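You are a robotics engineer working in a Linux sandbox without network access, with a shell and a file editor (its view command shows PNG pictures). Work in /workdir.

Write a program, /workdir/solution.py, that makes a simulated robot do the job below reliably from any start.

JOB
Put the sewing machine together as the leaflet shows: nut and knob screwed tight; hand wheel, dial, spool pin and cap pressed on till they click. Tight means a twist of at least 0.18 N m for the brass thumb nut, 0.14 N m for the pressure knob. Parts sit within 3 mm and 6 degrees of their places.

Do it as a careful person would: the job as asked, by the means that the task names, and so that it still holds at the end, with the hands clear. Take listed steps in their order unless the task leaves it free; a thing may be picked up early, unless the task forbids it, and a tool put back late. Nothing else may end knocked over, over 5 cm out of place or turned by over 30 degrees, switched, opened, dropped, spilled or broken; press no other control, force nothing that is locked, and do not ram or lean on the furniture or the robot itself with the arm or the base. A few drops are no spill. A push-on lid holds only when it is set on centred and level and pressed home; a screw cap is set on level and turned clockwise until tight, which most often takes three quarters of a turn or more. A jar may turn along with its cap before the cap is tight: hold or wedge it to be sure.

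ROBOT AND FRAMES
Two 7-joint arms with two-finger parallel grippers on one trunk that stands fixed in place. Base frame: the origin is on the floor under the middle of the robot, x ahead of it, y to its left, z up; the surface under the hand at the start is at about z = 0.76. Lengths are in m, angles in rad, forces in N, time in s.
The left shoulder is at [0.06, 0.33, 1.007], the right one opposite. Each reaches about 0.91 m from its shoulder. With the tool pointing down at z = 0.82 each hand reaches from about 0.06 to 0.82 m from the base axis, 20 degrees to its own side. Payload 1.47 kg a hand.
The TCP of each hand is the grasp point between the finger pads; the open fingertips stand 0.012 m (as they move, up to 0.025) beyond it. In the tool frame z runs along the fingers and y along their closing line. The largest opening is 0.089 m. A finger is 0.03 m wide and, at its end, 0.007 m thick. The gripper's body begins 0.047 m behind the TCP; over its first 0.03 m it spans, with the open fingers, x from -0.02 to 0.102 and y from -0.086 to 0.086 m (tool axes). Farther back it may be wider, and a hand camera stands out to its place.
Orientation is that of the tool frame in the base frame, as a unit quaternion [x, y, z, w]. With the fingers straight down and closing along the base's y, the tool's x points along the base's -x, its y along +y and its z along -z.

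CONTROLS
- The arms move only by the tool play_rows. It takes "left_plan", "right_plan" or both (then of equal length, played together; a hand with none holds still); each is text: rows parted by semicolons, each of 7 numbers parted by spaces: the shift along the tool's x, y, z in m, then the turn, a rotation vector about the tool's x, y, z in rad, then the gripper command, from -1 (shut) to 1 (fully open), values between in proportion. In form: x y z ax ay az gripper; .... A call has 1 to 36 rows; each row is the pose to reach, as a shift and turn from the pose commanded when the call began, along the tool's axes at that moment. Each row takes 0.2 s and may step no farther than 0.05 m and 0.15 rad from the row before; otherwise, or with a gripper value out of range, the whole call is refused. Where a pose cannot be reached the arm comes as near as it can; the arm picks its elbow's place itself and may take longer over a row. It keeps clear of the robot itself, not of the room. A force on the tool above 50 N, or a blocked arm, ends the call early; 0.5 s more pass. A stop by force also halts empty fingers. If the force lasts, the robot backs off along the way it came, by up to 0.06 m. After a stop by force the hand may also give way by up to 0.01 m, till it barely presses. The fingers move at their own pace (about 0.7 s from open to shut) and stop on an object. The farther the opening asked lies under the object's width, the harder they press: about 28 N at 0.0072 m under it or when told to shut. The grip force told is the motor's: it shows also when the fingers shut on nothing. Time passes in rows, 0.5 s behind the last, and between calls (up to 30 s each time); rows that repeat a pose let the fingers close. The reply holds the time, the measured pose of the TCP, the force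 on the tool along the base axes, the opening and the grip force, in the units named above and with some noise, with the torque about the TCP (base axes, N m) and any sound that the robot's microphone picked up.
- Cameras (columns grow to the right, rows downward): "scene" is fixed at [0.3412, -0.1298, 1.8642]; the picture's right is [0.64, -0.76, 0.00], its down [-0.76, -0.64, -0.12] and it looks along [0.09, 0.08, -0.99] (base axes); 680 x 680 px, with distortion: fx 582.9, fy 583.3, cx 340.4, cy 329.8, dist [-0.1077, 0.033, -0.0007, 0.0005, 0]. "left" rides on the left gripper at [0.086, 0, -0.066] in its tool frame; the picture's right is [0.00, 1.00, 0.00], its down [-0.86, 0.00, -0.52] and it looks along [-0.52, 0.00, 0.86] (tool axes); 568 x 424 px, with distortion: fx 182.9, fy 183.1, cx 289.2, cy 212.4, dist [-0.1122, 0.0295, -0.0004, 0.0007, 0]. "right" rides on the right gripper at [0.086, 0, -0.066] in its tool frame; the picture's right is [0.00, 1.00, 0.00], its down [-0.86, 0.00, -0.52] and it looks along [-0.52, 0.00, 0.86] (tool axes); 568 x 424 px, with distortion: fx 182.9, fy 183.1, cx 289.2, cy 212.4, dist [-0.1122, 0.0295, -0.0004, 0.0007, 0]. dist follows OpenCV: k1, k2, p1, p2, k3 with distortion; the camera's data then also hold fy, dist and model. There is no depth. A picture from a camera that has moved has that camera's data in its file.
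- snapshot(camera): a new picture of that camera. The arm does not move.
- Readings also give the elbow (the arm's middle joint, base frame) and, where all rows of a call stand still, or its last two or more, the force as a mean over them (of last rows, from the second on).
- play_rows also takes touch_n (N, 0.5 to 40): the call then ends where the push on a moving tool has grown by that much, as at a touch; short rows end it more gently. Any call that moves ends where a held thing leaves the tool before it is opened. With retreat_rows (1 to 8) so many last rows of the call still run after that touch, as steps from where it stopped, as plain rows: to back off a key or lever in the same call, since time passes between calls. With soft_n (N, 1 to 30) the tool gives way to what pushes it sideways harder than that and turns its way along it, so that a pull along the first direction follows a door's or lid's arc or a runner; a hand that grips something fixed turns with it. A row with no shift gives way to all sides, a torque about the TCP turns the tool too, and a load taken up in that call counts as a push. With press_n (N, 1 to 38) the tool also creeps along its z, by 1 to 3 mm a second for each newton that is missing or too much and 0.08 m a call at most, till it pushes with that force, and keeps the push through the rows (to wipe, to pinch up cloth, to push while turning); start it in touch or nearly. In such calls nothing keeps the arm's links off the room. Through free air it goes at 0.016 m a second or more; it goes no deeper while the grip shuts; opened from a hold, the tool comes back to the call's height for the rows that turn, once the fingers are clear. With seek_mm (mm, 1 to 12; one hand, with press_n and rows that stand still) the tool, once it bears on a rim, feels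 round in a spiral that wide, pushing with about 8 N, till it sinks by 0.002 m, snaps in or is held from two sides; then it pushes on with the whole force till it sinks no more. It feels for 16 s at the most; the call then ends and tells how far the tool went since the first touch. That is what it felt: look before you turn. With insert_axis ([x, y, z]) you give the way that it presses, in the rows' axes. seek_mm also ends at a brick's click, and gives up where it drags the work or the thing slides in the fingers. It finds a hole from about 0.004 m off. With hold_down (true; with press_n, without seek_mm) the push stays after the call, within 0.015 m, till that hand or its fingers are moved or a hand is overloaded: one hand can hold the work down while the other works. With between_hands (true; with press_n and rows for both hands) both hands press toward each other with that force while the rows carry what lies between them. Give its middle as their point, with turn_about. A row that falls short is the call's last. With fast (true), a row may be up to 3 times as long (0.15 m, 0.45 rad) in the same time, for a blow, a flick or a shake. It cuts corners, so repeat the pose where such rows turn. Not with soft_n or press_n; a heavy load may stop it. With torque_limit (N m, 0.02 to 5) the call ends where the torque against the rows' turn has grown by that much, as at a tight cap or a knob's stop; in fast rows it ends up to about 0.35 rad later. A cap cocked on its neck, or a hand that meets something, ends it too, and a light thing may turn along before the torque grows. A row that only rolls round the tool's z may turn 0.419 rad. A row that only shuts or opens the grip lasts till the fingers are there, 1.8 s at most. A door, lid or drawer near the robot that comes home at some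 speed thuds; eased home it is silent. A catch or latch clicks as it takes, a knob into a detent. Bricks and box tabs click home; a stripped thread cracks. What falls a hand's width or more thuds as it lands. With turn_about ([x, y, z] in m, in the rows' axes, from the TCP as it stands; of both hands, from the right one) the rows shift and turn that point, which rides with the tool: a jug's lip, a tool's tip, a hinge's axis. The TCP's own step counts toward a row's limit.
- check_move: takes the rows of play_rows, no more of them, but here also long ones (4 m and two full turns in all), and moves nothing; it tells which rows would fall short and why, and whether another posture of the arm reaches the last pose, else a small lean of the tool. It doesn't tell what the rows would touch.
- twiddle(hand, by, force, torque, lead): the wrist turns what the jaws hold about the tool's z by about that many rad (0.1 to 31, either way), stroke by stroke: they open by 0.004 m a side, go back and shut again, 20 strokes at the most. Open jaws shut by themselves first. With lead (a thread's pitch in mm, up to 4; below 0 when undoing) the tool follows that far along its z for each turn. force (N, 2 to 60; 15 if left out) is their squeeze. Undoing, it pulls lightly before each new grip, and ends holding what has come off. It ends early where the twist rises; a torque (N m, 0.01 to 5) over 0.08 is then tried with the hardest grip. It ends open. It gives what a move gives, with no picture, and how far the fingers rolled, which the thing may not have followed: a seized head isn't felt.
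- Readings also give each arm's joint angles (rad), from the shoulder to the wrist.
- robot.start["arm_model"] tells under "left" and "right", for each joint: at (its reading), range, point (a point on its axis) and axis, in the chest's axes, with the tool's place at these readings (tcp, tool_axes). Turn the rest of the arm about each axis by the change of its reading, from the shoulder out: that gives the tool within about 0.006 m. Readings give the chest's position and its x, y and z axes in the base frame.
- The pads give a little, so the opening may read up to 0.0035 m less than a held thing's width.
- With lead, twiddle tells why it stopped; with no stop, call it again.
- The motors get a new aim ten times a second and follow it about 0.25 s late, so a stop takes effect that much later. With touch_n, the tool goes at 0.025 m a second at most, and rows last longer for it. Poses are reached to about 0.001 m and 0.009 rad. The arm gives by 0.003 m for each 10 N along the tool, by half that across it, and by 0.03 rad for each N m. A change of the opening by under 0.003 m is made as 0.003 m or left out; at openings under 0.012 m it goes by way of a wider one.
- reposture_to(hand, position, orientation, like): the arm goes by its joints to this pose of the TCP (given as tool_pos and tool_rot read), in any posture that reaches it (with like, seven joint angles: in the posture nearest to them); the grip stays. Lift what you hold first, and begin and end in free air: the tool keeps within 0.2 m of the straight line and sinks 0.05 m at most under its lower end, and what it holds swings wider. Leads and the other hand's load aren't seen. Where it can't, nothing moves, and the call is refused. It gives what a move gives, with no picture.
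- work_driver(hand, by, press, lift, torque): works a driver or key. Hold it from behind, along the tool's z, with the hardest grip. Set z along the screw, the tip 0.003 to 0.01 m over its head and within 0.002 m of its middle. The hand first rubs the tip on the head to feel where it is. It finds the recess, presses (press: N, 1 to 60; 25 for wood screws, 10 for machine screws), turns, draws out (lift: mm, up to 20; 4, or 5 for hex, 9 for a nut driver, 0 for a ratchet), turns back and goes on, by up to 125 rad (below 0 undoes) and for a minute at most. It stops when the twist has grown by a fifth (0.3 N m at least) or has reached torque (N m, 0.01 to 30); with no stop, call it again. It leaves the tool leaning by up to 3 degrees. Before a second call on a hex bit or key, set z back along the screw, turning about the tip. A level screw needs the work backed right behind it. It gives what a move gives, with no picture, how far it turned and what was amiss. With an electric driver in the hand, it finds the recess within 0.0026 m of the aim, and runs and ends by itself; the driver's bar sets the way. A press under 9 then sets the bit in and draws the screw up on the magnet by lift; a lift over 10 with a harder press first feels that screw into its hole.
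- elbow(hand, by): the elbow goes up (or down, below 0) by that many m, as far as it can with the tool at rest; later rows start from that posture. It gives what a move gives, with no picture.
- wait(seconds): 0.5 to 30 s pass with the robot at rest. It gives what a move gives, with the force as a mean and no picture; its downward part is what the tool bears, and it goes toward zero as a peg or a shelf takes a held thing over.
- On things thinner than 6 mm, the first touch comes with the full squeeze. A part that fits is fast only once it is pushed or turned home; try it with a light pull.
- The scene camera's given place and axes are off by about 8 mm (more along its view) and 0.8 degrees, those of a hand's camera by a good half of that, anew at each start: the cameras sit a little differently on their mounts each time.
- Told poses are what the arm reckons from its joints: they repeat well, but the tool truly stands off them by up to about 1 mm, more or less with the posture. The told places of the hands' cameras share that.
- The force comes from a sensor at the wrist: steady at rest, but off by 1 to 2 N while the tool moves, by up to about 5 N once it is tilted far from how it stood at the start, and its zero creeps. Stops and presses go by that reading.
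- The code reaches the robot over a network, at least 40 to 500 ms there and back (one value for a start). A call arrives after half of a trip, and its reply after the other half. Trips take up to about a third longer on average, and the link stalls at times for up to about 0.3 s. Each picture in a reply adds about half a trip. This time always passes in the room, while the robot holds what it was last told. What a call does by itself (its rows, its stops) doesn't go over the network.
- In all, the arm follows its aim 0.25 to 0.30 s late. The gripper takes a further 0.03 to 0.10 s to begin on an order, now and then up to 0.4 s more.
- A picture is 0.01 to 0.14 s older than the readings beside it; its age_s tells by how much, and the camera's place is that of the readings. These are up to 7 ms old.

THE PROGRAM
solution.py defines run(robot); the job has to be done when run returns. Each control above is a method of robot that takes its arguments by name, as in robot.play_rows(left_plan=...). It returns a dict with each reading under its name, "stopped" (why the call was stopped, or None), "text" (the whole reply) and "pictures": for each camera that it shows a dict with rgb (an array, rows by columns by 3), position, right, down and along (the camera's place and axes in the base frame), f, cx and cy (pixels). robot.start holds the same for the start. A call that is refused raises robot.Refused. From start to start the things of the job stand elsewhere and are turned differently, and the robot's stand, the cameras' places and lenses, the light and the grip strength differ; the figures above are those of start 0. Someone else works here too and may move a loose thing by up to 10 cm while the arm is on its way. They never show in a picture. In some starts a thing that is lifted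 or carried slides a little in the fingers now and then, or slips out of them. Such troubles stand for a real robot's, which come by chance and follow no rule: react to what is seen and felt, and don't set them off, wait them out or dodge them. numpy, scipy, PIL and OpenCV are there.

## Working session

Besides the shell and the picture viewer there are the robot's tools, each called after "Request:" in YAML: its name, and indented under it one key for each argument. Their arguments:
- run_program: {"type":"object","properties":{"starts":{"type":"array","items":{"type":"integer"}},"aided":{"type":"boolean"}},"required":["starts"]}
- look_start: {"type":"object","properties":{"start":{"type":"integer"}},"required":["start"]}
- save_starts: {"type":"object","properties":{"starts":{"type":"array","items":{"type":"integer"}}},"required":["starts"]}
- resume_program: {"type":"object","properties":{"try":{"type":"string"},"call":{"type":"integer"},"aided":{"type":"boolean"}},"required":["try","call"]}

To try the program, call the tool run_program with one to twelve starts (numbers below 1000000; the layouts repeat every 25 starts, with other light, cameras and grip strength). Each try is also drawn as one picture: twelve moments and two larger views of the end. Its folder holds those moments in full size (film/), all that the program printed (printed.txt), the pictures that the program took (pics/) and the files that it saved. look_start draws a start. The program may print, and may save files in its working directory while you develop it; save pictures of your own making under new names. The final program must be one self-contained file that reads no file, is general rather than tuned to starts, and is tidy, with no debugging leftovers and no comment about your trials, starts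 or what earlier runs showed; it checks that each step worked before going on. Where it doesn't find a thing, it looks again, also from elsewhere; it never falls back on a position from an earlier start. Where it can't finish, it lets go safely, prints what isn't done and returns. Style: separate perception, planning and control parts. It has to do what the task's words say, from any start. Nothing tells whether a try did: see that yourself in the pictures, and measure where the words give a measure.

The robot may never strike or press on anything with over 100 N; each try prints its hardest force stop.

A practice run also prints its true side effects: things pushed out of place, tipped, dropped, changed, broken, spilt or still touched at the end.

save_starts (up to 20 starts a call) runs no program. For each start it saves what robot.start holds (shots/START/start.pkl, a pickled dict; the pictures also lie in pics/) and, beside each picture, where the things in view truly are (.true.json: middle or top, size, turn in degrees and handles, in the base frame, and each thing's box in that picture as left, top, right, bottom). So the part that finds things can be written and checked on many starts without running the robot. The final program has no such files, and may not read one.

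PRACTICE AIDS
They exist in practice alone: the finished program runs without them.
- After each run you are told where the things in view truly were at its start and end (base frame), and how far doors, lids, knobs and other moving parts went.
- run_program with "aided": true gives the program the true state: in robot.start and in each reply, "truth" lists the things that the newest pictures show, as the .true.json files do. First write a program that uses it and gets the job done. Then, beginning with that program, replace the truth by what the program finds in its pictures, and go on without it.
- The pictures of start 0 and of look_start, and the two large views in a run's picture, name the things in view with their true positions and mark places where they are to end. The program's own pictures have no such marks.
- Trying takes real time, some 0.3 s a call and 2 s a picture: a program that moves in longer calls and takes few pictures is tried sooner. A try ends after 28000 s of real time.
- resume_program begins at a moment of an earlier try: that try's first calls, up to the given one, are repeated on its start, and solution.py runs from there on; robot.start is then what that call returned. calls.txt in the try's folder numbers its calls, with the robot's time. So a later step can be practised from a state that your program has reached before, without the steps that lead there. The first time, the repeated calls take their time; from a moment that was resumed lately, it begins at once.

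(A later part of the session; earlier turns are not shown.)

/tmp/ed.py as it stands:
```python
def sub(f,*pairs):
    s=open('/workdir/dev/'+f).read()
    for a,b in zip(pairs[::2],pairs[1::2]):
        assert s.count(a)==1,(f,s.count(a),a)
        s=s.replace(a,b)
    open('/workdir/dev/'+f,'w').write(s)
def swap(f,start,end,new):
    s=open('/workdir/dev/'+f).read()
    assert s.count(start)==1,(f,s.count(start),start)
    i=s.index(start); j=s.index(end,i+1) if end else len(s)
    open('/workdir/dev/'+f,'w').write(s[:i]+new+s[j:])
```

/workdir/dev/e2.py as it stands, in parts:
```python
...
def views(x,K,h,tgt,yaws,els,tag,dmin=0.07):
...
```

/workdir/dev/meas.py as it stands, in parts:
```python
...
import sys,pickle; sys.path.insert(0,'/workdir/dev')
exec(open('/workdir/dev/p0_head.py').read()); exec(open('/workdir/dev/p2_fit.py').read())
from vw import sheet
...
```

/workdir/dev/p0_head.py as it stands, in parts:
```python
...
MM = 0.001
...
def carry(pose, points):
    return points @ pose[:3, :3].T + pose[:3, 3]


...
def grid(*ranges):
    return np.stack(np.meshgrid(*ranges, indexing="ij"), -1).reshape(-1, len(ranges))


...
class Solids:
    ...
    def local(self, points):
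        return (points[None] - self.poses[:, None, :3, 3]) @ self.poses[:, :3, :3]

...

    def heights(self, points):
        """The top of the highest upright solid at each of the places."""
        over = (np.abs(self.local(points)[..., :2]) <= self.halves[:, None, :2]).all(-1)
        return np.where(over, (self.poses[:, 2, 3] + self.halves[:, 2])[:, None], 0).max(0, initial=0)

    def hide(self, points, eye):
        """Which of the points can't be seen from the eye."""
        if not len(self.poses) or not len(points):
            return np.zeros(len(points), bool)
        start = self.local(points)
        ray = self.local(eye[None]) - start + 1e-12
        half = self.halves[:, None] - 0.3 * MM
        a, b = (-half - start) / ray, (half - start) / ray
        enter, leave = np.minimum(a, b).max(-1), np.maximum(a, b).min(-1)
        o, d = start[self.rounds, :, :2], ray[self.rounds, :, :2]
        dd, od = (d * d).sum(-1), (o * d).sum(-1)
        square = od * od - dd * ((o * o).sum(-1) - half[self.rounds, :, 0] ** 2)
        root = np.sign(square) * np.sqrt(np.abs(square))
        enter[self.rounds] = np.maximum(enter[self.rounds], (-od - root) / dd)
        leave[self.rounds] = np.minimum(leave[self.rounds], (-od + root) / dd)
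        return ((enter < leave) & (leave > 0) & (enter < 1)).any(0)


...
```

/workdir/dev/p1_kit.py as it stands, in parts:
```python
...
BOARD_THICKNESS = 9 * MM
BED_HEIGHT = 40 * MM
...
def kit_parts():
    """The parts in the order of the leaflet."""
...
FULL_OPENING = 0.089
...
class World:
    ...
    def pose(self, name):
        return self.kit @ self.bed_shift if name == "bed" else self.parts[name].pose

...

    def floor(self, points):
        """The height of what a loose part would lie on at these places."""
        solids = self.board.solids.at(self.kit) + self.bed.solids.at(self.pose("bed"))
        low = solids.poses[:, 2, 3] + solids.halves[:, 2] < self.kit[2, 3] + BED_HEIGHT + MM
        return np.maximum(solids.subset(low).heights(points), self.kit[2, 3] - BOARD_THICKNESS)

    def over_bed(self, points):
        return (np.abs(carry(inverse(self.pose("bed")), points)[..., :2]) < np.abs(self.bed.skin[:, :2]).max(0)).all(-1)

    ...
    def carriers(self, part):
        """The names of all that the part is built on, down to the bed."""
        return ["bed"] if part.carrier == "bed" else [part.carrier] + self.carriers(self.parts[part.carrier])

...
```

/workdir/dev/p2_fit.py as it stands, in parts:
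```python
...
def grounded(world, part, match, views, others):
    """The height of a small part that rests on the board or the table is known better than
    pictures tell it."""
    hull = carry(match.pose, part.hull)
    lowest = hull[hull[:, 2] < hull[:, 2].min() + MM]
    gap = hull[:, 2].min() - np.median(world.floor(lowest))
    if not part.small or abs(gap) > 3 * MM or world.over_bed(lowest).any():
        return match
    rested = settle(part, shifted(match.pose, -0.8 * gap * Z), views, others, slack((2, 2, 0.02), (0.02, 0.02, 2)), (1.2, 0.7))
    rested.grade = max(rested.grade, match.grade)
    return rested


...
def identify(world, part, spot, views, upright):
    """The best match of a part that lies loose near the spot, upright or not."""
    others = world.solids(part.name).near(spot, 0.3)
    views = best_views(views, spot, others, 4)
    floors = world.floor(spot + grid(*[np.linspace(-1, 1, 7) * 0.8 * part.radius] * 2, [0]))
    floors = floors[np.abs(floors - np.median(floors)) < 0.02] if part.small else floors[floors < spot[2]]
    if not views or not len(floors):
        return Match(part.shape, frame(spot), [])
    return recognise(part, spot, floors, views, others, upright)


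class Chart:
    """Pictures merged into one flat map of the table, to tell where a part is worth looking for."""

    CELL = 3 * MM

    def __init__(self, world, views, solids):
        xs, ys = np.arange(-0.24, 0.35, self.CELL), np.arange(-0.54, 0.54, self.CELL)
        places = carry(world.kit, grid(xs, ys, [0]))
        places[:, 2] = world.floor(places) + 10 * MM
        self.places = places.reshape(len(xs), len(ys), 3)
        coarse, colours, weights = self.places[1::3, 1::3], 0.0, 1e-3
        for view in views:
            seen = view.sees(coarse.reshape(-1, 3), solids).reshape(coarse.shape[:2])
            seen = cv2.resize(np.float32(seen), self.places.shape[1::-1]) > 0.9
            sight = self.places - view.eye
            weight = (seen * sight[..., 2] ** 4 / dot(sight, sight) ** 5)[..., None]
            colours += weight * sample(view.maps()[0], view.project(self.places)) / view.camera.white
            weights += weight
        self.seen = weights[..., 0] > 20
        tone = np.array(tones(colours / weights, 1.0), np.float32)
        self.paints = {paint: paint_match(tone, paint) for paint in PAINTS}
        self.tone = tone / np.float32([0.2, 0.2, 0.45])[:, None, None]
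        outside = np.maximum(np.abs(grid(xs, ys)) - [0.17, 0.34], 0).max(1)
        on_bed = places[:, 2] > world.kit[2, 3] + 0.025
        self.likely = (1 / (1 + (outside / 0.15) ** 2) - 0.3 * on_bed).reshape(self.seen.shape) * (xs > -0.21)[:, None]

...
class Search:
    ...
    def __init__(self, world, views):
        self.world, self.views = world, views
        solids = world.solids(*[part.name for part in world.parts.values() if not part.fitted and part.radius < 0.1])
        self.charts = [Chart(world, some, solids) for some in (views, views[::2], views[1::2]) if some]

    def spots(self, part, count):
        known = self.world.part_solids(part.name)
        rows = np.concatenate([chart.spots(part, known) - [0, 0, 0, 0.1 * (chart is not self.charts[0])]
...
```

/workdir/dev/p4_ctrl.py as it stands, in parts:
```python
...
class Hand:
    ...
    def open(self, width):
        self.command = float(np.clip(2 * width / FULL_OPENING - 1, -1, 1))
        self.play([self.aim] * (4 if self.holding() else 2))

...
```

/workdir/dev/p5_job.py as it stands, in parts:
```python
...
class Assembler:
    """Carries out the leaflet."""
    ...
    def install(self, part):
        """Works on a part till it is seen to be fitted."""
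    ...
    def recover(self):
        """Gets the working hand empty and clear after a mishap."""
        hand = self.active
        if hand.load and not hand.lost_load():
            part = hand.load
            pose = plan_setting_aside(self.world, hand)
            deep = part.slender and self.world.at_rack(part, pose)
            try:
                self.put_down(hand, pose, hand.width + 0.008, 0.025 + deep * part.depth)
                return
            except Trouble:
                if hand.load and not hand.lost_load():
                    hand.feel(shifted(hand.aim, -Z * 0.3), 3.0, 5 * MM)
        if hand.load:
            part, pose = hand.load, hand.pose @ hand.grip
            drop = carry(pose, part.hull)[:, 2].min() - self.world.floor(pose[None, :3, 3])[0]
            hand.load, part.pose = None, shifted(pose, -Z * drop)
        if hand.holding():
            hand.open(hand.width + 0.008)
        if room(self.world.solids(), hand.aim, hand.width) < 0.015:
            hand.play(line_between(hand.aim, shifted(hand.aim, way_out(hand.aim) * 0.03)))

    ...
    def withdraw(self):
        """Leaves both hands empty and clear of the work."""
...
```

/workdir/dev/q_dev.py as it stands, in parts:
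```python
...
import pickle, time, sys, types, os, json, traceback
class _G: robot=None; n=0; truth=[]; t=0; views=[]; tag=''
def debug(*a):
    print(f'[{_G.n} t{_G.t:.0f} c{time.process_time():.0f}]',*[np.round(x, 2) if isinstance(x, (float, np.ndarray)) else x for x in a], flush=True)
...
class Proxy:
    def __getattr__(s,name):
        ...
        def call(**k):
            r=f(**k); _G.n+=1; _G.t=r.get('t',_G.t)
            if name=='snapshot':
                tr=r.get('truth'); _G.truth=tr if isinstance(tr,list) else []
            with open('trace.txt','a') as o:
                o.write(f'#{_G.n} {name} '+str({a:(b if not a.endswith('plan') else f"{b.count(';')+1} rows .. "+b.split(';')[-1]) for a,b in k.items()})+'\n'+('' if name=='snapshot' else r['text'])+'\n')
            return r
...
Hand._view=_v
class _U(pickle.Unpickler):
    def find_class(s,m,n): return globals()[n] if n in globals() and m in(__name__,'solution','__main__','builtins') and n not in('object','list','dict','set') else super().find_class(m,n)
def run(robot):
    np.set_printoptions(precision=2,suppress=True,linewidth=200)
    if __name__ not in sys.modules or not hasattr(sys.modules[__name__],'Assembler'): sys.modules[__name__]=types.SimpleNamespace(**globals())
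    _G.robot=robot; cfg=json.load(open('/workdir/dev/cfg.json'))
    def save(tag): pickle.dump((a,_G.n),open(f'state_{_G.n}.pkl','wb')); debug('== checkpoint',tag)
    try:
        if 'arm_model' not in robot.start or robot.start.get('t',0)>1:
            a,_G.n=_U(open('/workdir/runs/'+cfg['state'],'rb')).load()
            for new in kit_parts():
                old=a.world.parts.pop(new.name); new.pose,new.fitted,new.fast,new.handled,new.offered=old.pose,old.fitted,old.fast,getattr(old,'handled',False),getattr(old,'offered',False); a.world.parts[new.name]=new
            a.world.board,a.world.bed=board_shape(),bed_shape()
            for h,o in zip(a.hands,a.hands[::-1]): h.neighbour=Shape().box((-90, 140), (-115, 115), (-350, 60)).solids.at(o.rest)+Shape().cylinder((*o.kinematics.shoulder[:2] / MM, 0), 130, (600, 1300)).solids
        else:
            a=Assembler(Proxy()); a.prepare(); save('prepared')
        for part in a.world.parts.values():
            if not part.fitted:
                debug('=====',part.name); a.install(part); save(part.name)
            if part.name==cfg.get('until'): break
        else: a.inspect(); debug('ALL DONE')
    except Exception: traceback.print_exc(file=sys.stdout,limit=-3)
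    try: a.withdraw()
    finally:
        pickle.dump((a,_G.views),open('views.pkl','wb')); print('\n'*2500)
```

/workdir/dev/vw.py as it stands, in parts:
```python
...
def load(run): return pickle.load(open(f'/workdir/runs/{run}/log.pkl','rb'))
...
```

```bash
cd /workdir; cat > /tmp/e5.py <<'EOF'
exec(open('/tmp/ed.py').read())
swap('p0_head.py','    def heights(self, points):','    def hide(','''    def heights(self, points):
        """The top of the highest upright solid under each of the points."""
        over = (np.abs(self.local(points)[..., :2]) <= self.halves[:, None, :2]).all(-1)
        tops = (self.poses[:, 2, 3] + self.halves[:, 2])[:, None]
        return np.where(over & (tops < points[:, 2]), tops, 0).max(0, initial=0)

''')
swap('p1_kit.py','    def floor(self, points):','    def over_bed(','''    def floor(self, points):
        """The height of what a loose part would lie on under these points."""
        solids = self.solids(*[part.name for part in self.parts.values() if part.round or not part.fitted])
        return np.maximum(solids.heights(points), self.kit[2, 3] - BOARD_THICKNESS)

''')
sub('p2_fit.py',"np.median(world.floor(lowest))","np.median(world.floor(lowest + Z * 0.01))",
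"world.floor(spot + grid(*[np.linspace(-1, 1, 7) * 0.8 * part.radius] * 2, [0]))","world.floor(spot + grid(*[np.linspace(-1, 1, 7) * 0.8 * part.radius] * 2, [0.005]))",
'''    """Pictures merged into one flat map of the table, to tell where a part is worth looking for."""''',
'''    """Pictures merged into one map of the table and of what stands on it up to a height, to tell
    where a part is worth looking for."""''',
"def __init__(self, world, views, solids):","def __init__(self, world, views, solids, height=BED_HEIGHT + MM):",
"carry(world.kit, grid(xs, ys, [0]))","carry(world.kit, grid(xs, ys, [height]))",
'''for some in (views, views[::2], views[1::2]) if some]
''','''for some in (views, views[::2], views[1::2]) if some]
        if world.parts["machine arm"].fitted:
            self.charts.append(Chart(world, views, solids, 0.17))
''')
sub('p5_job.py',"self.world.floor(pose[None, :3, 3])[0]","self.world.floor(carry(pose, part.middle)[None])[0]")
sub('q_dev.py','''            r=f(**k); _G.n+=1''','''            key=name=='play_rows' and _G.drop and _G.drop[0].side+'_plan'
            if key and key in k and _G.drop[0].load:
                rows=k[key].split(';'); i=max(int((_G.drop[1]-_G.t)/.2),0)
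                if i<len(rows) and 'press_n' not in k:
                    h=_G.drop[0]; _G.drop=None; op=min(2*(h.width+.008)/FULL_OPENING-1,1); pose=' '.join(rows[i].split()[:6])
                    k={key:';'.join(rows[:min(i,35)]+[f'{pose} {op:.4f}'])}; r=f(**k); _G.n+=1
                    debug('FORCED DROP',h.load.name,np.array(r[h.side+'_tool_pos']))
                    k={key:';'.join(['0 0 0 0 0 0 -1']*4)}
            r=f(**k); _G.n+=1''',
"views=[]; tag=''","views=[]; tag=''; drop=None; drops={}",
"class _U(",'''_lift=Assembler.lift
def _l(self,hand,stroke):
    _G.drop=None; name=hand.load.name
    if _G.drops.get(name,0)>0 and _G.final: _G.drops[name]-=1; _G.drop=(hand,_G.t+_G.rng.uniform(2,8.5))
    _lift(self,hand,stroke)
Assembler.lift=_l
_plan=Assembler.plan
def _p(self,*a):
    r=_plan(self,*a); _G.final=r[1]; _G.drop=None; return r
Assembler.plan=_p
_recover=Assembler.recover
def _r(self):
    _recover(self); _G.save('recovered')
Assembler.recover=_r
class _U(''',
"    try:\n        if 'arm_model'","    _G.save=save; start=int(os.getcwd().split('start')[-1]); _G.rng=np.random.default_rng(start)\n    _G.drops={k:int(v)+(_G.rng.random()<v%1) for k,v in cfg.get('drops',{}).items()}\n    try:\n        if 'arm_model'",
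'''            if not part.fitted:
                debug('=====',part.name); a.install(part); save(part.name)
''','''            if not part.fitted and part.name not in cfg.get('skip',[]) and all(n=='bed' or a.world.parts[n].fitted for n in a.world.carriers(part)):
                debug('=====',part.name)
                try: a.install(part); save(part.name)
                except Trouble:
                    if not cfg.get('drops'): raise
                    debug('GAVE UP',part.name,sys.exc_info()[1]); a.withdraw(); save('gave up'); cfg['until']=cfg.get('until') or 'spool cap'
''')
swap('q_dev.py',"            for new in kit_parts():","            a.world.board",'''            for new in kit_parts():
                old=a.world.parts.pop(new.name); new.pose,new.fitted,new.fast,new.handled,new.offered=old.pose,old.fitted,old.fast,old.handled,old.offered; a.world.parts[new.name]=new
''')
EOF
python /tmp/e5.py; echo '{"until":"top cover","state":null,"skip":["bobbin case","feed dog","lower bobbin"],"drops":{"needle plate":1,"machine arm":1,"top cover":2}}' > dev/cfg.json; dev/build.sh q_dev.py; sed -n 1,200p dev/q_dev.py | grep -n "save\b" | head
```

```text
2772 ../solution.py
52:    _recover(self); _G.save('recovered')
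60:    def save(tag): pickle.dump((a,_G.n),open(f'state_{_G.n}.pkl','wb')); debug('== checkpoint',tag)
61:    _G.save=save; start=int(os.getcwd().split('start')[-1]); _G.rng=np.random.default_rng(start)
71:            a=Assembler(Proxy()); a.prepare(); save('prepared')
75:                try: a.install(part); save(part.name)
78:                    debug('GAVE UP',part.name,sys.exc_info()[1]); a.withdraw(); save('gave up'); cfg['until']=cfg.get('until') or 'spool cap'
```

```bash
cd /workdir; echo '{"until":"top cover","state":null,"skip":["bobbin case","feed dog","lower bobbin"],"drops":{"needle plate":1,"machine arm":0.8,"top cover":2}}' > dev/cfg.json; free -m
```

```text
               total        used        free      shared  buff/cache   available
Mem:            3984         346        3592          13         283        3637
Swap:              0           0           0
```

Request:
run_program:
  starts: [140,142,146,147,148,149,125,127,130,132]
  aided: true

```text
start 140: the program ran to its end; ended at 513 s after 218 calls; force stops 0; side effects: none; picture: runs/023_start140/film.png
truly, at the start (base frame, m): feed dog middle [0.606, 0.44, 0.768], turned -88.0 degrees; bobbin case middle [0.394, 0.232, 0.773], turned 79.0 degrees; pink bobbin middle [0.622, 0.345, 0.775], turned -128.0 degrees; pink bobbin middle [0.311, 0.168, 0.775], turned -44.0 degrees; needle plate middle [0.555, 0.245, 0.785], turned -90.0 degrees; machine arm middle [0.588, 0.049, 0.834], turned -90.0 degrees; top cover middle [0.325, 0.02, 0.79], turned 95.0 degrees; needle bar middle [0.565, 0.33, 0.836], turned -90.0 degrees; felt pad middle [0.33, -0.15, 0.779], turned -90.0 degrees; pink cotton reel middle [0.493, -0.27, 0.789], turned 161.0 degrees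; brass thumb nut middle [0.357, -0.104, 0.776], turned 90.0 degrees; pressure knob middle [0.467, 0.279, 0.777], turned -171.0 degrees; hand wheel middle [0.566, -0.167, 0.805], turned -180.0 degrees; tension dial middle [0.325, 0.25, 0.783], turned -90.0 degrees; spool pin middle [0.565, -0.235, 0.805], turned -90.0 degrees; spool cap middle [0.27, 0.06, 0.766], turned 167.0 degrees
truly, at the end (base frame, m): feed dog middle [0.606, 0.44, 0.768], turned -88.0 degrees; bobbin case middle [0.394, 0.232, 0.773], turned 79.0 degrees; pink bobbin middle [0.622, 0.345, 0.775], turned -128.0 degrees; pink bobbin middle [0.311, 0.168, 0.775], turned -44.0 degrees; needle plate middle [0.447, 0.135, 0.813], turned -90.0 degrees; machine arm middle [0.468, 0.049, 0.874], turned -90.0 degrees; top cover middle [0.468, 0.026, 0.937], turned -90.0 degrees; needle bar middle [0.565, 0.33, 0.836], turned -90.0 degrees; felt pad middle [0.33, -0.15, 0.779], turned -90.0 degrees; pink cotton reel middle [0.493, -0.27, 0.789], turned 161.0 degrees; brass thumb nut middle [0.357, -0.104, 0.776], turned 90.0 degrees; pressure knob middle [0.467, 0.279, 0.777], turned -171.0 degrees; hand wheel middle [0.566, -0.168, 0.805], turned -180.0 degrees; tension dial middle [0.325, 0.25, 0.783], turned -90.0 degrees; spool pin middle [0.565, -0.235, 0.805], turned -90.0 degrees; spool cap middle [0.27, 0.06, 0.766], turned 167.0 degrees

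start 142: the program crashed; ended at 460 s after 228 calls; force stops 0; side effects: sm arm is still touched; picture: runs/023_start142/film.png
truly, at the start (base frame, m): feed dog middle [0.488, 0.319, 0.777], turned 73.0 degrees; bobbin case middle [0.645, 0.399, 0.77], turned 25.0 degrees; pink bobbin middle [0.593, 0.364, 0.775], turned 166.0 degrees; pink bobbin middle [0.612, 0.467, 0.766], turned -31.0 degrees; needle plate middle [0.605, 0.245, 0.785], turned -90.0 degrees; machine arm middle [0.639, 0.049, 0.834], turned -90.0 degrees; top cover middle [0.38, 0.052, 0.79], turned -90.0 degrees; needle bar middle [0.615, 0.33, 0.836], turned -90.0 degrees; felt pad middle [0.38, -0.15, 0.779], turned -90.0 degrees; pink cotton reel middle [0.547, -0.227, 0.789], turned 128.0 degrees; brass thumb nut middle [0.484, -0.126, 0.776], turned -87.0 degrees; pressure knob middle [0.314, 0.222, 0.768], turned 80.0 degrees; hand wheel middle [0.616, -0.168, 0.805], turned -180.0 degrees; tension dial middle [0.375, 0.25, 0.783], turned -90.0 degrees; spool pin middle [0.615, -0.235, 0.805], turned -90.0 degrees; spool cap middle [0.329, -0.053, 0.772], turned 29.0 degrees
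truly, at the end (base frame, m): bobbin case middle [0.645, 0.4, 0.77], turned 25.0 degrees; pink bobbin middle [0.593, 0.364, 0.775], turned 166.0 degrees; pink bobbin middle [0.612, 0.467, 0.766], turned -31.0 degrees; needle plate middle [0.497, 0.135, 0.813], turned -90.0 degrees; machine arm middle [0.52, 0.056, 0.988], turned -91.0 degrees; top cover middle [0.38, 0.052, 0.79], turned -90.0 degrees; needle bar middle [0.615, 0.33, 0.836], turned -90.0 degrees; felt pad middle [0.38, -0.15, 0.779], turned -90.0 degrees; pink cotton reel middle [0.547, -0.227, 0.789], turned 128.0 degrees; brass thumb nut middle [0.484, -0.126, 0.776], turned -87.0 degrees; pressure knob middle [0.314, 0.222, 0.768], turned 80.0 degrees; hand wheel middle [0.616, -0.168, 0.805], turned -180.0 degrees; tension dial middle [0.375, 0.25, 0.783], turned -90.0 degrees; spool pin middle [0.615, -0.235, 0.805], turned -90.0 degrees; spool cap middle [0.329, -0.053, 0.772], turned 26.0 degrees; machine bed middle [0.505, 0.05, 0.859], turned -90.0 degrees



































































































































































































































































































































































































































































































































































































































































































































































































































































































































































































































































































































































































































































































































































































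

















































































































































































































































































































Traceback (most recent call last):
  File "solution.py", line 2770, in run
    try: a.withdraw()
         ~~~~~~~~~~^^
  File "solution.py", line 2684, in withdraw
    self.recover()
    ~~~~~~~~~~~~^^
  File "solution.py", line 2740, in _r
    _recover(self); _G.save('recovered')
    ~~~~~~~~^^^^^^
  File "solution.py", line 2637, in recover
    pose = plan_setting_aside(self.world, hand)
  File "solution.py", line 1845, in plan_setting_aside
    tilts = upright_tilts(part) * part.stands + sideways_tilts(part)
            ~~~~~~~~~~~~~~~~~~~~^~~~~~~~~~~~~
TypeError: can't multiply sequence by non-int of type 'numpy.bool'

start 146: the program ran to its end; ended at 521 s after 213 calls; force stops 0; side effects: none; picture: runs/023_start146/film.png
truly, at the start (base frame, m): feed dog middle [0.639, 0.424, 0.772], turned -18.0 degrees; bobbin case middle [0.393, 0.3, 0.773], turned -90.0 degrees; pink bobbin middle [0.552, 0.448, 0.771], turned -55.0 degrees; pink bobbin middle [0.287, 0.252, 0.775], turned -85.0 degrees; needle plate middle [0.555, 0.295, 0.785], turned -90.0 degrees; machine arm middle [0.589, 0.099, 0.834], turned -90.0 degrees; top cover middle [0.33, 0.102, 0.79], turned -90.0 degrees; needle bar middle [0.565, 0.38, 0.836], turned -90.0 degrees; felt pad middle [0.33, -0.1, 0.779], turned -90.0 degrees; pink cotton reel middle [0.321, -0.191, 0.789], turned -25.0 degrees; brass thumb nut middle [0.27, 0.002, 0.767], turned -153.0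 degrees; pressure knob middle [0.267, 0.322, 0.768], turned -28.0 degrees; hand wheel middle [0.566, -0.118, 0.805], turned -180.0 degrees; tension dial middle [0.325, 0.3, 0.783], turned -90.0 degrees; spool pin middle [0.565, -0.185, 0.805], turned -90.0 degrees; spool cap middle [0.393, -0.1, 0.775], turned -90.0 degrees
truly, at the end (base frame, m): feed dog middle [0.64, 0.424, 0.772], turned -18.0 degrees; bobbin case middle [0.393, 0.3, 0.773], turned -90.0 degrees; pink bobbin middle [0.552, 0.448, 0.771], turned -56.0 degrees; pink bobbin middle [0.287, 0.252, 0.775], turned -85.0 degrees; needle plate middle [0.447, 0.185, 0.813], turned -90.0 degrees; machine arm middle [0.469, 0.099, 0.874], turned -90.0 degrees; top cover middle [0.468, 0.076, 0.937], turned -91.0 degrees; needle bar middle [0.565, 0.38, 0.836], turned -90.0 degrees; felt pad middle [0.33, -0.1, 0.779], turned -90.0 degrees; pink cotton reel middle [0.321, -0.191, 0.789], turned -25.0 degrees; brass thumb nut middle [0.27, 0.002, 0.767], turned -153.0 degrees; pressure knob middle [0.267, 0.322, 0.768], turned -28.0 degrees; hand wheel middle [0.566, -0.118, 0.805], turned -180.0 degrees; tension dial middle [0.325, 0.3, 0.783], turned -90.0 degrees; spool pin middle [0.565, -0.185, 0.805], turned -90.0 degrees; spool cap middle [0.393, -0.1, 0.775], turned -90.0 degrees

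start 147: the program ran to its end; ended at 481 s after 200 calls; force stops 0; side effects: none; picture: runs/023_start147/film.png
truly, at the start (base frame, m): feed dog middle [0.418, 0.187, 0.777], turned 102.0 degrees; bobbin case middle [0.515, 0.203, 0.773], turned -179.0 degrees; pink bobbin middle [0.312, 0.217, 0.766], turned -86.0 degrees; pink bobbin middle [0.653, 0.301, 0.766], turned 2.0 degrees; needle plate middle [0.605, 0.145, 0.785], turned -90.0 degrees; machine arm middle [0.638, -0.051, 0.834], turned -90.0 degrees; top cover middle [0.327, -0.198, 0.781], turned 96.0 degrees; needle bar middle [0.615, 0.23, 0.836], turned -90.0 degrees; felt pad middle [0.38, -0.25, 0.779], turned -90.0 degrees; pink cotton reel middle [0.386, -0.428, 0.772], turned 0.0 degrees; brass thumb nut middle [0.534, -0.255, 0.776], turned 165.0 degrees; pressure knob middle [0.338, 0.275, 0.777], turned -86.0 degrees; hand wheel middle [0.616, -0.268, 0.805], turned 180.0 degrees; tension dial middle [0.375, 0.15, 0.783], turned -90.0 degrees; spool pin middle [0.615, -0.335, 0.805], turned -90.0 degrees; spool cap middle [0.41, -0.144, 0.775], turned 81.0 degrees
truly, at the end (base frame, m): feed dog middle [0.418, 0.187, 0.777], turned 102.0 degrees; bobbin case middle [0.515, 0.203, 0.773], turned -179.0 degrees; pink bobbin middle [0.312, 0.217, 0.766], turned -86.0 degrees; pink bobbin middle [0.653, 0.301, 0.766], turned 2.0 degrees; needle plate middle [0.497, 0.035, 0.813], turned -91.0 degrees; machine arm middle [0.52, -0.051, 0.874], turned -91.0 degrees; top cover middle [0.518, -0.074, 0.937], turned -92.0 degrees; needle bar middle [0.615, 0.23, 0.836], turned -90.0 degrees; felt pad middle [0.38, -0.25, 0.779], turned -90.0 degrees; pink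 cotton reel middle [0.386, -0.428, 0.772], turned 0.0 degrees; brass thumb nut middle [0.534, -0.255, 0.776], turned 165.0 degrees; pressure knob middle [0.338, 0.275, 0.777], turned -86.0 degrees; hand wheel middle [0.616, -0.268, 0.805], turned -180.0 degrees; tension dial middle [0.375, 0.15, 0.783], turned -90.0 degrees; spool pin middle [0.615, -0.335, 0.805], turned -90.0 degrees; spool cap middle [0.41, -0.144, 0.775], turned 81.0 degrees

start 148: the program ran to its end; ended at 1586 s after 498 calls; force stops 0; side effects: none; picture: runs/023_start148/film.png
truly, at the start (base frame, m): feed dog middle [0.589, 0.219, 0.777], turned 118.0 degrees; bobbin case middle [0.391, 0.154, 0.773], turned 86.0 degrees; pink bobbin middle [0.622, 0.442, 0.766], turned -173.0 degrees; pink bobbin middle [0.373, 0.202, 0.766], turned 32.0 degrees; needle plate middle [0.765, 0.267, 0.768], turned 6.0 degrees; machine arm middle [0.688, -0.001, 0.834], turned -90.0 degrees; top cover middle [0.43, 0.002, 0.79], turned -90.0 degrees; needle bar middle [0.665, 0.28, 0.836], turned -90.0 degrees; felt pad middle [0.43, -0.2, 0.779], turned -90.0 degrees; pink cotton reel middle [0.39, -0.289, 0.789], turned -45.0 degrees; brass thumb nut middle [0.502, -0.167, 0.776], turned 59.0 degrees; pressure knob middle [0.539, 0.166, 0.777], turned -123.0 degrees; hand wheel middle [0.666, -0.218, 0.805], turned -180.0 degrees; tension dial middle [0.425, 0.2, 0.783], turned -90.0 degrees; spool pin middle [0.665, -0.285, 0.805], turned -90.0 degrees; spool cap middle [0.36, -0.062, 0.766], turned -90.0 degrees
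truly, at the end (base frame, m): feed dog middle [0.589, 0.219, 0.777], turned 118.0 degrees; bobbin case middle [0.391, 0.154, 0.773], turned 86.0 degrees; pink bobbin middle [0.622, 0.442, 0.766], turned -173.0 degrees; pink bobbin middle [0.373, 0.202, 0.766], turned 32.0 degrees; needle plate middle [0.548, 0.085, 0.813], turned -90.0 degrees; machine arm middle [0.496, 0.26, 0.796], turned 63.0 degrees; top cover middle [0.43, 0.002, 0.79], turned -90.0 degrees; needle bar middle [0.665, 0.28, 0.836], turned -90.0 degrees; felt pad middle [0.43, -0.2, 0.779], turned -90.0 degrees; pink cotton reel middle [0.39, -0.289, 0.789], turned -45.0 degrees; brass thumb nut middle [0.502, -0.167, 0.776], turned 59.0 degrees; pressure knob middle [0.539, 0.166, 0.777], turned -123.0 degrees; hand wheel middle [0.666, -0.218, 0.805], turned -180.0 degrees; tension dial middle [0.422, 0.2, 0.784], turned -117.0 degrees; spool pin middle [0.665, -0.285, 0.805], turned -90.0 degrees; spool cap middle [0.36, -0.062, 0.766], turned -90.0 degrees

start 149: the program crashed; ended at 526 s after 153 calls; force stops 0; side effects: sm arm is still touched; picture: runs/023_start149/film.png
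truly, at the start (base frame, m): feed dog middle [0.585, 0.256, 0.777], turned 165.0 degrees; bobbin case middle [0.674, 0.347, 0.77], turned -56.0 degrees; pink bobbin middle [0.534, 0.266, 0.775], turned 54.0 degrees; pink bobbin middle [0.358, 0.119, 0.766], turned 69.0 degrees; needle plate middle [0.655, 0.195, 0.785], turned -90.0 degrees; machine arm middle [0.688, -0.001, 0.834], turned -90.0 degrees; top cover middle [0.43, 0.002, 0.79], turned -90.0 degrees; needle bar middle [0.665, 0.28, 0.836], turned -90.0 degrees; felt pad middle [0.43, -0.2, 0.779], turned -90.0 degrees; pink cotton reel middle [0.557, -0.297, 0.789], turned 63.0 degrees; brass thumb nut middle [0.433, -0.144, 0.776], turned 66.0 degrees; pressure knob middle [0.371, 0.286, 0.768], turned -78.0 degrees; hand wheel middle [0.666, -0.218, 0.805], turned -180.0 degrees; tension dial middle [0.425, 0.2, 0.783], turned -90.0 degrees; spool pin middle [0.665, -0.285, 0.805], turned -90.0 degrees; spool cap middle [0.375, -0.195, 0.771], turned 10.0 degrees
truly, at the end (base frame, m): bobbin case middle [0.674, 0.347, 0.77], turned -56.0 degrees; pink bobbin middle [0.534, 0.266, 0.775], turned 54.0 degrees; pink bobbin middle [0.358, 0.119, 0.766], turned 69.0 degrees; needle plate middle [0.547, 0.084, 0.813], turned -90.0 degrees; machine arm middle [0.495, 0.273, 0.833], turned 160.0 degrees; top cover middle [0.43, 0.002, 0.79], turned -90.0 degrees; needle bar middle [0.665, 0.28, 0.836], turned -90.0 degrees; felt pad middle [0.43, -0.2, 0.779], turned -90.0 degrees; pink cotton reel middle [0.557, -0.297, 0.789], turned 63.0 degrees; brass thumb nut middle [0.433, -0.144, 0.776], turned 66.0 degrees; hand wheel middle [0.666, -0.218, 0.805], turned -180.0 degrees; tension dial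 middle [0.425, 0.2, 0.783], turned -90.0 degrees; spool pin middle [0.665, -0.285, 0.805], turned -90.0 degrees; spool cap middle [0.375, -0.195, 0.771], turned 10.0 degrees; brown work board middle [0.555, 0.0, 0.82], turned -90.0 degrees; machine bed middle [0.555, 0.0, 0.859], turned -90.0 degrees





















































































































































































































































































































































































































































































































































































































































































































































































































































































































































































































































































































































































































































































































































































































































































































































































































































































































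Traceback (most recent call last):
  File "solution.py", line 2770, in run
    try: a.withdraw()
         ~~~~~~~~~~^^
  File "solution.py", line 2684, in withdraw
    self.recover()
    ~~~~~~~~~~~~^^
  File "solution.py", line 2740, in _r
    _recover(self); _G.save('recovered')
    ~~~~~~~~^^^^^^
  File "solution.py", line 2637, in recover
    pose = plan_setting_aside(self.world, hand)
  File "solution.py", line 1845, in plan_setting_aside
    tilts = upright_tilts(part) * part.stands + sideways_tilts(part)
            ~~~~~~~~~~~~~~~~~~~~^~~~~~~~~~~~~
TypeError: can't multiply sequence by non-int of type 'numpy.bool'

start 125: the program ran to its end; ended at 1643 s after 515 calls; force stops 0; side effects: none; picture: runs/023_start125/film.png
truly, at the start (base frame, m): feed dog middle [0.276, 0.234, 0.773], turned -146.0 degrees; bobbin case middle [0.615, 0.299, 0.77], turned -33.0 degrees; pink bobbin middle [0.262, 0.17, 0.766], turned 49.0 degrees; pink bobbin middle [0.303, 0.09, 0.775], turned 74.0 degrees; needle plate middle [0.555, 0.145, 0.785], turned -90.0 degrees; machine arm middle [0.588, -0.051, 0.834], turned -90.0 degrees; top cover middle [0.28, -0.051, 0.781], turned 85.0 degrees; needle bar middle [0.565, 0.23, 0.836], turned -90.0 degrees; felt pad middle [0.33, -0.25, 0.779], turned -90.0 degrees; pink cotton reel middle [0.489, -0.362, 0.789], turned -170.0 degrees; brass thumb nut middle [0.485, -0.22, 0.776], turned -109.0 degrees; pressure knob middle [0.538, 0.268, 0.777], turned -36.0 degrees; hand wheel middle [0.566, -0.268, 0.805], turned -180.0 degrees; tension dial middle [0.325, 0.15, 0.783], turned -90.0 degrees; spool pin middle [0.565, -0.335, 0.805], turned -90.0 degrees; spool cap middle [0.393, -0.25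, 0.775], turned -90.0 degrees
truly, at the end (base frame, m): feed dog middle [0.275, 0.234, 0.773], turned -147.0 degrees; bobbin case middle [0.615, 0.3, 0.77], turned -34.0 degrees; pink bobbin middle [0.262, 0.17, 0.766], turned 49.0 degrees; pink bobbin middle [0.303, 0.09, 0.775], turned 74.0 degrees; needle plate middle [0.449, 0.226, 0.774], turned 147.0 degrees; machine arm middle [0.468, -0.051, 0.874], turned -90.0 degrees; top cover middle [0.467, -0.074, 0.937], turned -91.0 degrees; felt pad middle [0.33, -0.25, 0.779], turned -90.0 degrees; pink cotton reel middle [0.489, -0.362, 0.789], turned -170.0 degrees; brass thumb nut middle [0.485, -0.22, 0.776], turned -109.0 degrees; pressure knob middle [0.538, 0.268, 0.777], turned -36.0 degrees; hand wheel middle [0.566, -0.268, 0.805], turned -180.0 degrees; tension dial middle [0.325, 0.15, 0.783], turned -90.0 degrees; spool pin middle [0.565, -0.335, 0.805], turned -90.0 degrees; spool cap middle [0.394, -0.25, 0.775], turned -90.0 degrees; blue shorts middle [0.369, 0.691, 0.791], its own corners (two of the hem, then the upper outer ends) [[0.32, 0.707, 0.761], [0.362, 0.591, 0.761], [0.403, 0.64, 0.761], [0.4, 0.685, 0.761]], the middle of its top edge [0.462, 0.721, 0.765], 26% lying open

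start 127: the program ran to its end; ended at 3439 s after 686 calls; force stops 0; side effects: none; picture: runs/023_start127/film.png
truly, at the start (base frame, m): feed dog middle [0.819, 0.285, 0.768], turned 115.0 degrees; bobbin case middle [0.543, 0.066, 0.773], turned 170.0 degrees; pink bobbin middle [0.81, 0.229, 0.766], turned 70.0 degrees; pink bobbin middle [0.437, 0.175, 0.775], turned 47.0 degrees; needle plate middle [0.705, 0.095, 0.785], turned -90.0 degrees; machine arm middle [0.738, -0.101, 0.834], turned -90.0 degrees; top cover middle [0.427, -0.066, 0.781], turned -85.0 degrees; needle bar middle [0.715, 0.18, 0.836], turned -90.0 degrees; felt pad middle [0.48, -0.3, 0.779], turned -90.0 degrees; pink cotton reel middle [0.727, -0.432, 0.789], turned 151.0 degrees; brass thumb nut middle [0.429, -0.294, 0.772], turned -49.0 degrees; pressure knob middle [0.485, 0.153, 0.777], turned -116.0 degrees; hand wheel middle [0.716, -0.318, 0.805], turned -180.0 degrees; tension dial middle [0.475, 0.1, 0.783], turned -90.0 degrees; spool pin middle [0.715, -0.385, 0.805], turned -90.0 degrees; spool cap middle [0.486, -0.178, 0.775], turned -24.0 degrees
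truly, at the end (base frame, m): feed dog middle [0.819, 0.285, 0.768], turned 115.0 degrees; bobbin case middle [0.543, 0.066, 0.773], turned 170.0 degrees; pink bobbin middle [0.81, 0.229, 0.766], turned 70.0 degrees; pink bobbin middle [0.437, 0.175, 0.775], turned 47.0 degrees; needle plate middle [0.597, -0.015, 0.813], turned -90.0 degrees; machine arm middle [0.733, -0.097, 0.851], turned -84.0 degrees; top cover middle [0.427, -0.066, 0.781], turned -85.0 degrees; needle bar middle [0.715, 0.18, 0.836], turned -90.0 degrees; felt pad middle [0.48, -0.3, 0.779], turned -90.0 degrees; pink cotton reel middle [0.727, -0.432, 0.789], turned 151.0 degrees; brass thumb nut middle [0.429, -0.294, 0.772], turned -49.0 degrees; pressure knob middle [0.485, 0.153, 0.777], turned -116.0 degrees; hand wheel middle [0.716, -0.318, 0.805], turned -180.0 degrees; tension dial middle [0.475, 0.1, 0.783], turned -90.0 degrees; spool pin middle [0.715, -0.385, 0.805], turned -90.0 degrees; spool cap middle [0.486, -0.178, 0.775], turned -24.0 degrees

start 130: the program ran to its end; ended at 439 s after 185 calls; force stops 0; side effects: none; picture: runs/023_start130/film.png
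truly, at the start (base frame, m): feed dog middle [0.417, 0.201, 0.777], turned 108.0 degrees; bobbin case middle [0.364, 0.253, 0.764], turned 77.0 degrees; pink bobbin middle [0.662, 0.461, 0.766], turned -132.0 degrees; pink bobbin middle [0.409, 0.115, 0.775], turned -173.0 degrees; needle plate middle [0.655, 0.245, 0.785], turned -90.0 degrees; machine arm middle [0.689, 0.049, 0.834], turned -90.0 degrees; top cover middle [0.405, -0.045, 0.788], turned 89.0 degrees; needle bar middle [0.665, 0.33, 0.836], turned -90.0 degrees; felt pad middle [0.43, -0.15, 0.779], turned -90.0 degrees; pink cotton reel middle [0.6, -0.254, 0.789], turned 85.0 degrees; brass thumb nut middle [0.555, -0.15, 0.776], turned -90.0 degrees; pressure knob middle [0.623, 0.327, 0.777], turned 123.0 degrees; hand wheel middle [0.666, -0.168, 0.805], turned 180.0 degrees; tension dial middle [0.425, 0.25, 0.783], turned -90.0 degrees; spool pin middle [0.665, -0.235, 0.805], turned -90.0 degrees; spool cap middle [0.513, -0.132, 0.775], turned -2.0 degrees
truly, at the end (base frame, m): feed dog middle [0.417, 0.201, 0.777], turned 108.0 degrees; bobbin case middle [0.364, 0.253, 0.764], turned 77.0 degrees; pink bobbin middle [0.662, 0.461, 0.766], turned -132.0 degrees; pink bobbin middle [0.409, 0.115, 0.775], turned -173.0 degrees; needle plate middle [0.546, 0.135, 0.815], turned -90.0 degrees; machine arm middle [0.569, 0.049, 0.874], turned -90.0 degrees; top cover middle [0.568, 0.026, 0.937], turned -90.0 degrees; needle bar middle [0.665, 0.33, 0.836], turned -90.0 degrees; felt pad middle [0.43, -0.15, 0.779], turned -90.0 degrees; pink cotton reel middle [0.6, -0.254, 0.789], turned 85.0 degrees; brass thumb nut middle [0.555, -0.15, 0.776], turned -90.0 degrees; pressure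 knob middle [0.623, 0.327, 0.777], turned 123.0 degrees; hand wheel middle [0.666, -0.168, 0.805], turned -180.0 degrees; tension dial middle [0.425, 0.25, 0.783], turned -90.0 degrees; spool pin middle [0.665, -0.235, 0.805], turned -90.0 degrees; spool cap middle [0.513, -0.132, 0.775], turned -2.0 degrees

start 132: the program ran to its end; ended at 494 s after 168 calls; force stops 0; side effects: none; picture: runs/023_start132/film.png
truly, at the start (base frame, m): feed dog middle [0.429, 0.122, 0.777], turned -62.0 degrees; bobbin case middle [0.726, 0.271, 0.764], turned 42.0 degrees; pink bobbin middle [0.578, 0.247, 0.775], turned 42.0 degrees; pink bobbin middle [0.302, 0.15, 0.766], turned -28.0 degrees; needle plate middle [0.605, 0.145, 0.785], turned -90.0 degrees; machine arm middle [0.638, -0.051, 0.834], turned -90.0 degrees; top cover middle [0.331, -0.219, 0.782], turned -76.0 degrees; needle bar middle [0.615, 0.23, 0.836], turned -90.0 degrees; felt pad middle [0.38, -0.25, 0.779], turned -90.0 degrees; pink cotton reel middle [0.505, -0.372, 0.789], turned -176.0 degrees; brass thumb nut middle [0.519, -0.213, 0.776], turned 93.0 degrees; pressure knob middle [0.314, 0.304, 0.768], turned 162.0 degrees; hand wheel middle [0.616, -0.268, 0.805], turned -180.0 degrees; tension dial middle [0.375, 0.15, 0.783], turned -90.0 degrees; spool pin middle [0.615, -0.335, 0.805], turned -90.0 degrees; spool cap middle [0.472, -0.239, 0.775], turned 154.0 degrees
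truly, at the end (base frame, m): feed dog middle [0.429, 0.122, 0.777], turned -62.0 degrees; bobbin case middle [0.726, 0.271, 0.764], turned 42.0 degrees; pink bobbin middle [0.578, 0.247, 0.775], turned 42.0 degrees; pink bobbin middle [0.302, 0.15, 0.766], turned -28.0 degrees; needle plate middle [0.498, 0.035, 0.813], turned -90.0 degrees; machine arm middle [0.519, -0.051, 0.874], turned -90.0 degrees; top cover middle [0.517, -0.075, 0.937], turned -90.0 degrees; needle bar middle [0.615, 0.23, 0.836], turned -90.0 degrees; felt pad middle [0.38, -0.25, 0.779], turned -90.0 degrees; pink cotton reel middle [0.505, -0.372, 0.789], turned -176.0 degrees; brass thumb nut middle [0.519, -0.213, 0.776], turned 93.0 degrees; pressure knob middle [0.314, 0.304, 0.768], turned 162.0 degrees; hand wheel middle [0.616, -0.268, 0.805], turned -180.0 degrees; tension dial middle [0.375, 0.15, 0.783], turned -90.0 degrees; spool pin middle [0.615, -0.335, 0.805], turned -90.0 degrees; spool cap middle [0.472, -0.239, 0.775], turned 154.0 degrees
```

```bash
cd /workdir; sed -i "s/pickle.dump((a,_G.views),open('views.pkl','wb')); print('\\\\n'\*2500)/pickle.dump((a,_G.views),open('views.pkl','wb')); print(' '*2500)/" dev/q_dev.py; tail -3 dev/q_dev.py; for s in 140 142 146 147 148 149 125 127 130 132; do echo "--- $s"; grep -a "TROUBLE\|GAVE\|FORCED\|Error\|checkpoint [ntm]" runs/023_start$s/printed.txt | cut -c1-130 | awk '{k=$4$5$6$7$8$9; if(k!=p)print; else n++; p=k}' | head -22; done
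```

```text
    try: a.withdraw()
    finally:
        pickle.dump((a,_G.views),open('views.pkl','wb')); print(' '*2500)
--- 140
[72 t196 c100] FORCED DROP needle plate [0.54 0.22 0.93]
[73 t202 c100] TROUBLE needle plate it slipped out of the fingers
[100 t243 c105] == checkpoint needle plate
[116 t280 c113] TROUBLE machine arm it slipped out of the fingers
[147 t345 c118] == checkpoint machine arm
[163 t376 c125] FORCED DROP top cover [0.35 0.03 0.99]
[164 t384 c125] TROUBLE top cover it slipped out of the fingers
[184 t427 c135] FORCED DROP top cover [0.35 0.   0.99]
[185 t435 c135] TROUBLE top cover it slipped out of the fingers
[217 t507 c147] == checkpoint top cover
--- 142
[76 t193 c118] FORCED DROP needle plate [0.48 0.12 0.84]
[98 t259 c161] == checkpoint needle plate
[116 t326 c170] FORCED DROP machine arm [0.52 0.04 1.05]
[228 t460 c173] TROUBLE machine arm the left hand did not get where it was sent
TypeError: can't multiply sequence by non-int of type 'numpy.bool'
--- 146
[74 t188 c153] FORCED DROP needle plate [0.45 0.18 0.93]
[75 t195 c153] TROUBLE needle plate it slipped out of the fingers
[83 t212 c184] TROUBLE needle plate there is no way to hold it
[124 t363 c261] == checkpoint needle plate
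[141 t394 c268] FORCED DROP machine arm [0.47 0.09 1.05]
[142 t398 c268] TROUBLE machine arm it slipped out of the fingers
[147 t405 c269] == checkpoint machine arm
[164 t437 c274] FORCED DROP top cover [0.33 0.1  0.93]
[165 t442 c274] TROUBLE top cover it slipped out of the fingers
[181 t466 c277] FORCED DROP top cover [0.33 0.1  0.87]
[182 t470 c277] TROUBLE top cover it slipped out of the fingers
[211 t515 c281] == checkpoint top cover
--- 147
[78 t191 c273] FORCED DROP needle plate [0.48 0.02 0.85]
[101 t255 c310] == checkpoint needle plate
[122 t332 c318] FORCED DROP machine arm [ 0.52 -0.06  1.05]
[123 t336 c318] TROUBLE machine arm it slipped out of the fingers
[131 t350 c320] == checkpoint machine arm
[146 t374 c325] FORCED DROP top cover [ 0.33 -0.18  0.92]
[147 t379 c325] TROUBLE top cover it slipped out of the fingers
[166 t412 c332] FORCED DROP top cover [ 0.31 -0.21  0.84]
[167 t417 c332] TROUBLE top cover it slipped out of the fingers
[199 t476 c338] == checkpoint top cover
--- 148
[73 t205 c106] FORCED DROP needle plate [0.65 0.12 0.97]
[74 t214 c106] TROUBLE needle plate it slipped out of the fingers
[133 t382 c162] == checkpoint needle plate
[148 t412 c170] FORCED DROP machine arm [ 0.57 -0.01  1.11]
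[149 t418 c170] TROUBLE machine arm it slipped out of the fingers
[272 t1011 c2954] TROUBLE machine arm it was not found
[495 t1579 c3751] GAVE UP machine arm machine arm: it does not stay in its place
--- 149
[77 t213 c78] FORCED DROP needle plate [0.53 0.07 0.85]
[78 t217 c78] TROUBLE needle plate it slipped out of the fingers
[91 t274 c141] == checkpoint needle plate
[106 t305 c151] FORCED DROP machine arm [ 0.57 -0.01  1.11]
[107 t312 c151] TROUBLE machine arm it slipped out of the fingers
[153 t526 c885] TROUBLE machine arm the left hand did not get where it was sent
TypeError: can't multiply sequence by non-int of type 'numpy.bool'
--- 125
[72 t195 c132] FORCED DROP needle plate [0.49 0.07 0.85]
[73 t200 c132] TROUBLE needle plate it slipped out of the fingers
[147 t557 c1065] TROUBLE needle plate it was not found
[211 t849 c1428] TROUBLE needle plate there is no way to hold it
[243 t924 c1444] GAVE UP needle plate needle plate: there is no way to hold it
[261 t962 c1451] FORCED DROP machine arm [ 0.59 -0.06  0.93]
[262 t966 c1451] TROUBLE machine arm it slipped out of the fingers
[337 t1088 c1456] == checkpoint machine arm
[352 t1115 c1461] FORCED DROP top cover [ 0.34 -0.05  0.97]
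[353 t1124 c1461] TROUBLE top cover it slipped out of the fingers
[371 t1153 c1464] FORCED DROP top cover [ 0.42 -0.06  0.99]
[372 t1162 c1464] TROUBLE top cover it slipped out of the fingers
[388 t1230 c1525] TROUBLE top cover the fingers met something on the way
[421 t1358 c1583] TROUBLE top cover it has moved
[431 t1396 c1600] TROUBLE top cover the fingers met something on the way
[440 t1438 c1620] TROUBLE top cover it has moved
[514 t1637 c1688] == checkpoint top cover
--- 127
[75 t201 c106] FORCED DROP needle plate [ 0.57 -0.03  0.84]
[94 t254 c108] == checkpoint needle plate
[111 t293 c116] FORCED DROP machine arm [ 0.66 -0.12  1.05]
[112 t299 c116] TROUBLE machine arm it slipped out of the fingers
[146 t496 c1018] TROUBLE machine arm the right hand did not get where it was sent
[201 t772 c2572] TROUBLE machine arm it was not found
[618 t3040 c13787] TROUBLE machine arm it can't be looked at
[682 t3396 c15910] TROUBLE machine arm it was not found
[682 t3396 c15910] GAVE UP machine arm machine arm: it was not found
--- 130
[76 t192 c102] FORCED DROP needle plate [0.54 0.12 0.85]
[77 t196 c102] TROUBLE needle plate it slipped out of the fingers
[91 t254 c169] == checkpoint needle plate
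[109 t292 c179] FORCED DROP machine arm [0.57 0.04 1.06]
[110 t296 c179] TROUBLE machine arm it slipped out of the fingers
[118 t309 c181] == checkpoint machine arm
[135 t342 c187] FORCED DROP top cover [ 0.43 -0.03  0.97]
[136 t349 c187] TROUBLE top cover it slipped out of the fingers
[152 t373 c190] FORCED DROP top cover [ 0.43 -0.04  0.85]
[153 t377 c190] TROUBLE top cover it slipped out of the fingers
[183 t431 c196] == checkpoint top cover
--- 132
[77 t226 c54] FORCED DROP needle plate [0.49 0.02 0.84]
[102 t317 c56] == checkpoint needle plate
[142 t429 c68] == checkpoint machine arm
[159 t470 c73] FORCED DROP top cover [ 0.52 -0.07  0.98]
[160 t475 c73] TROUBLE top cover it slipped out of the fingers
[165 t484 c74] == checkpoint top cover
```

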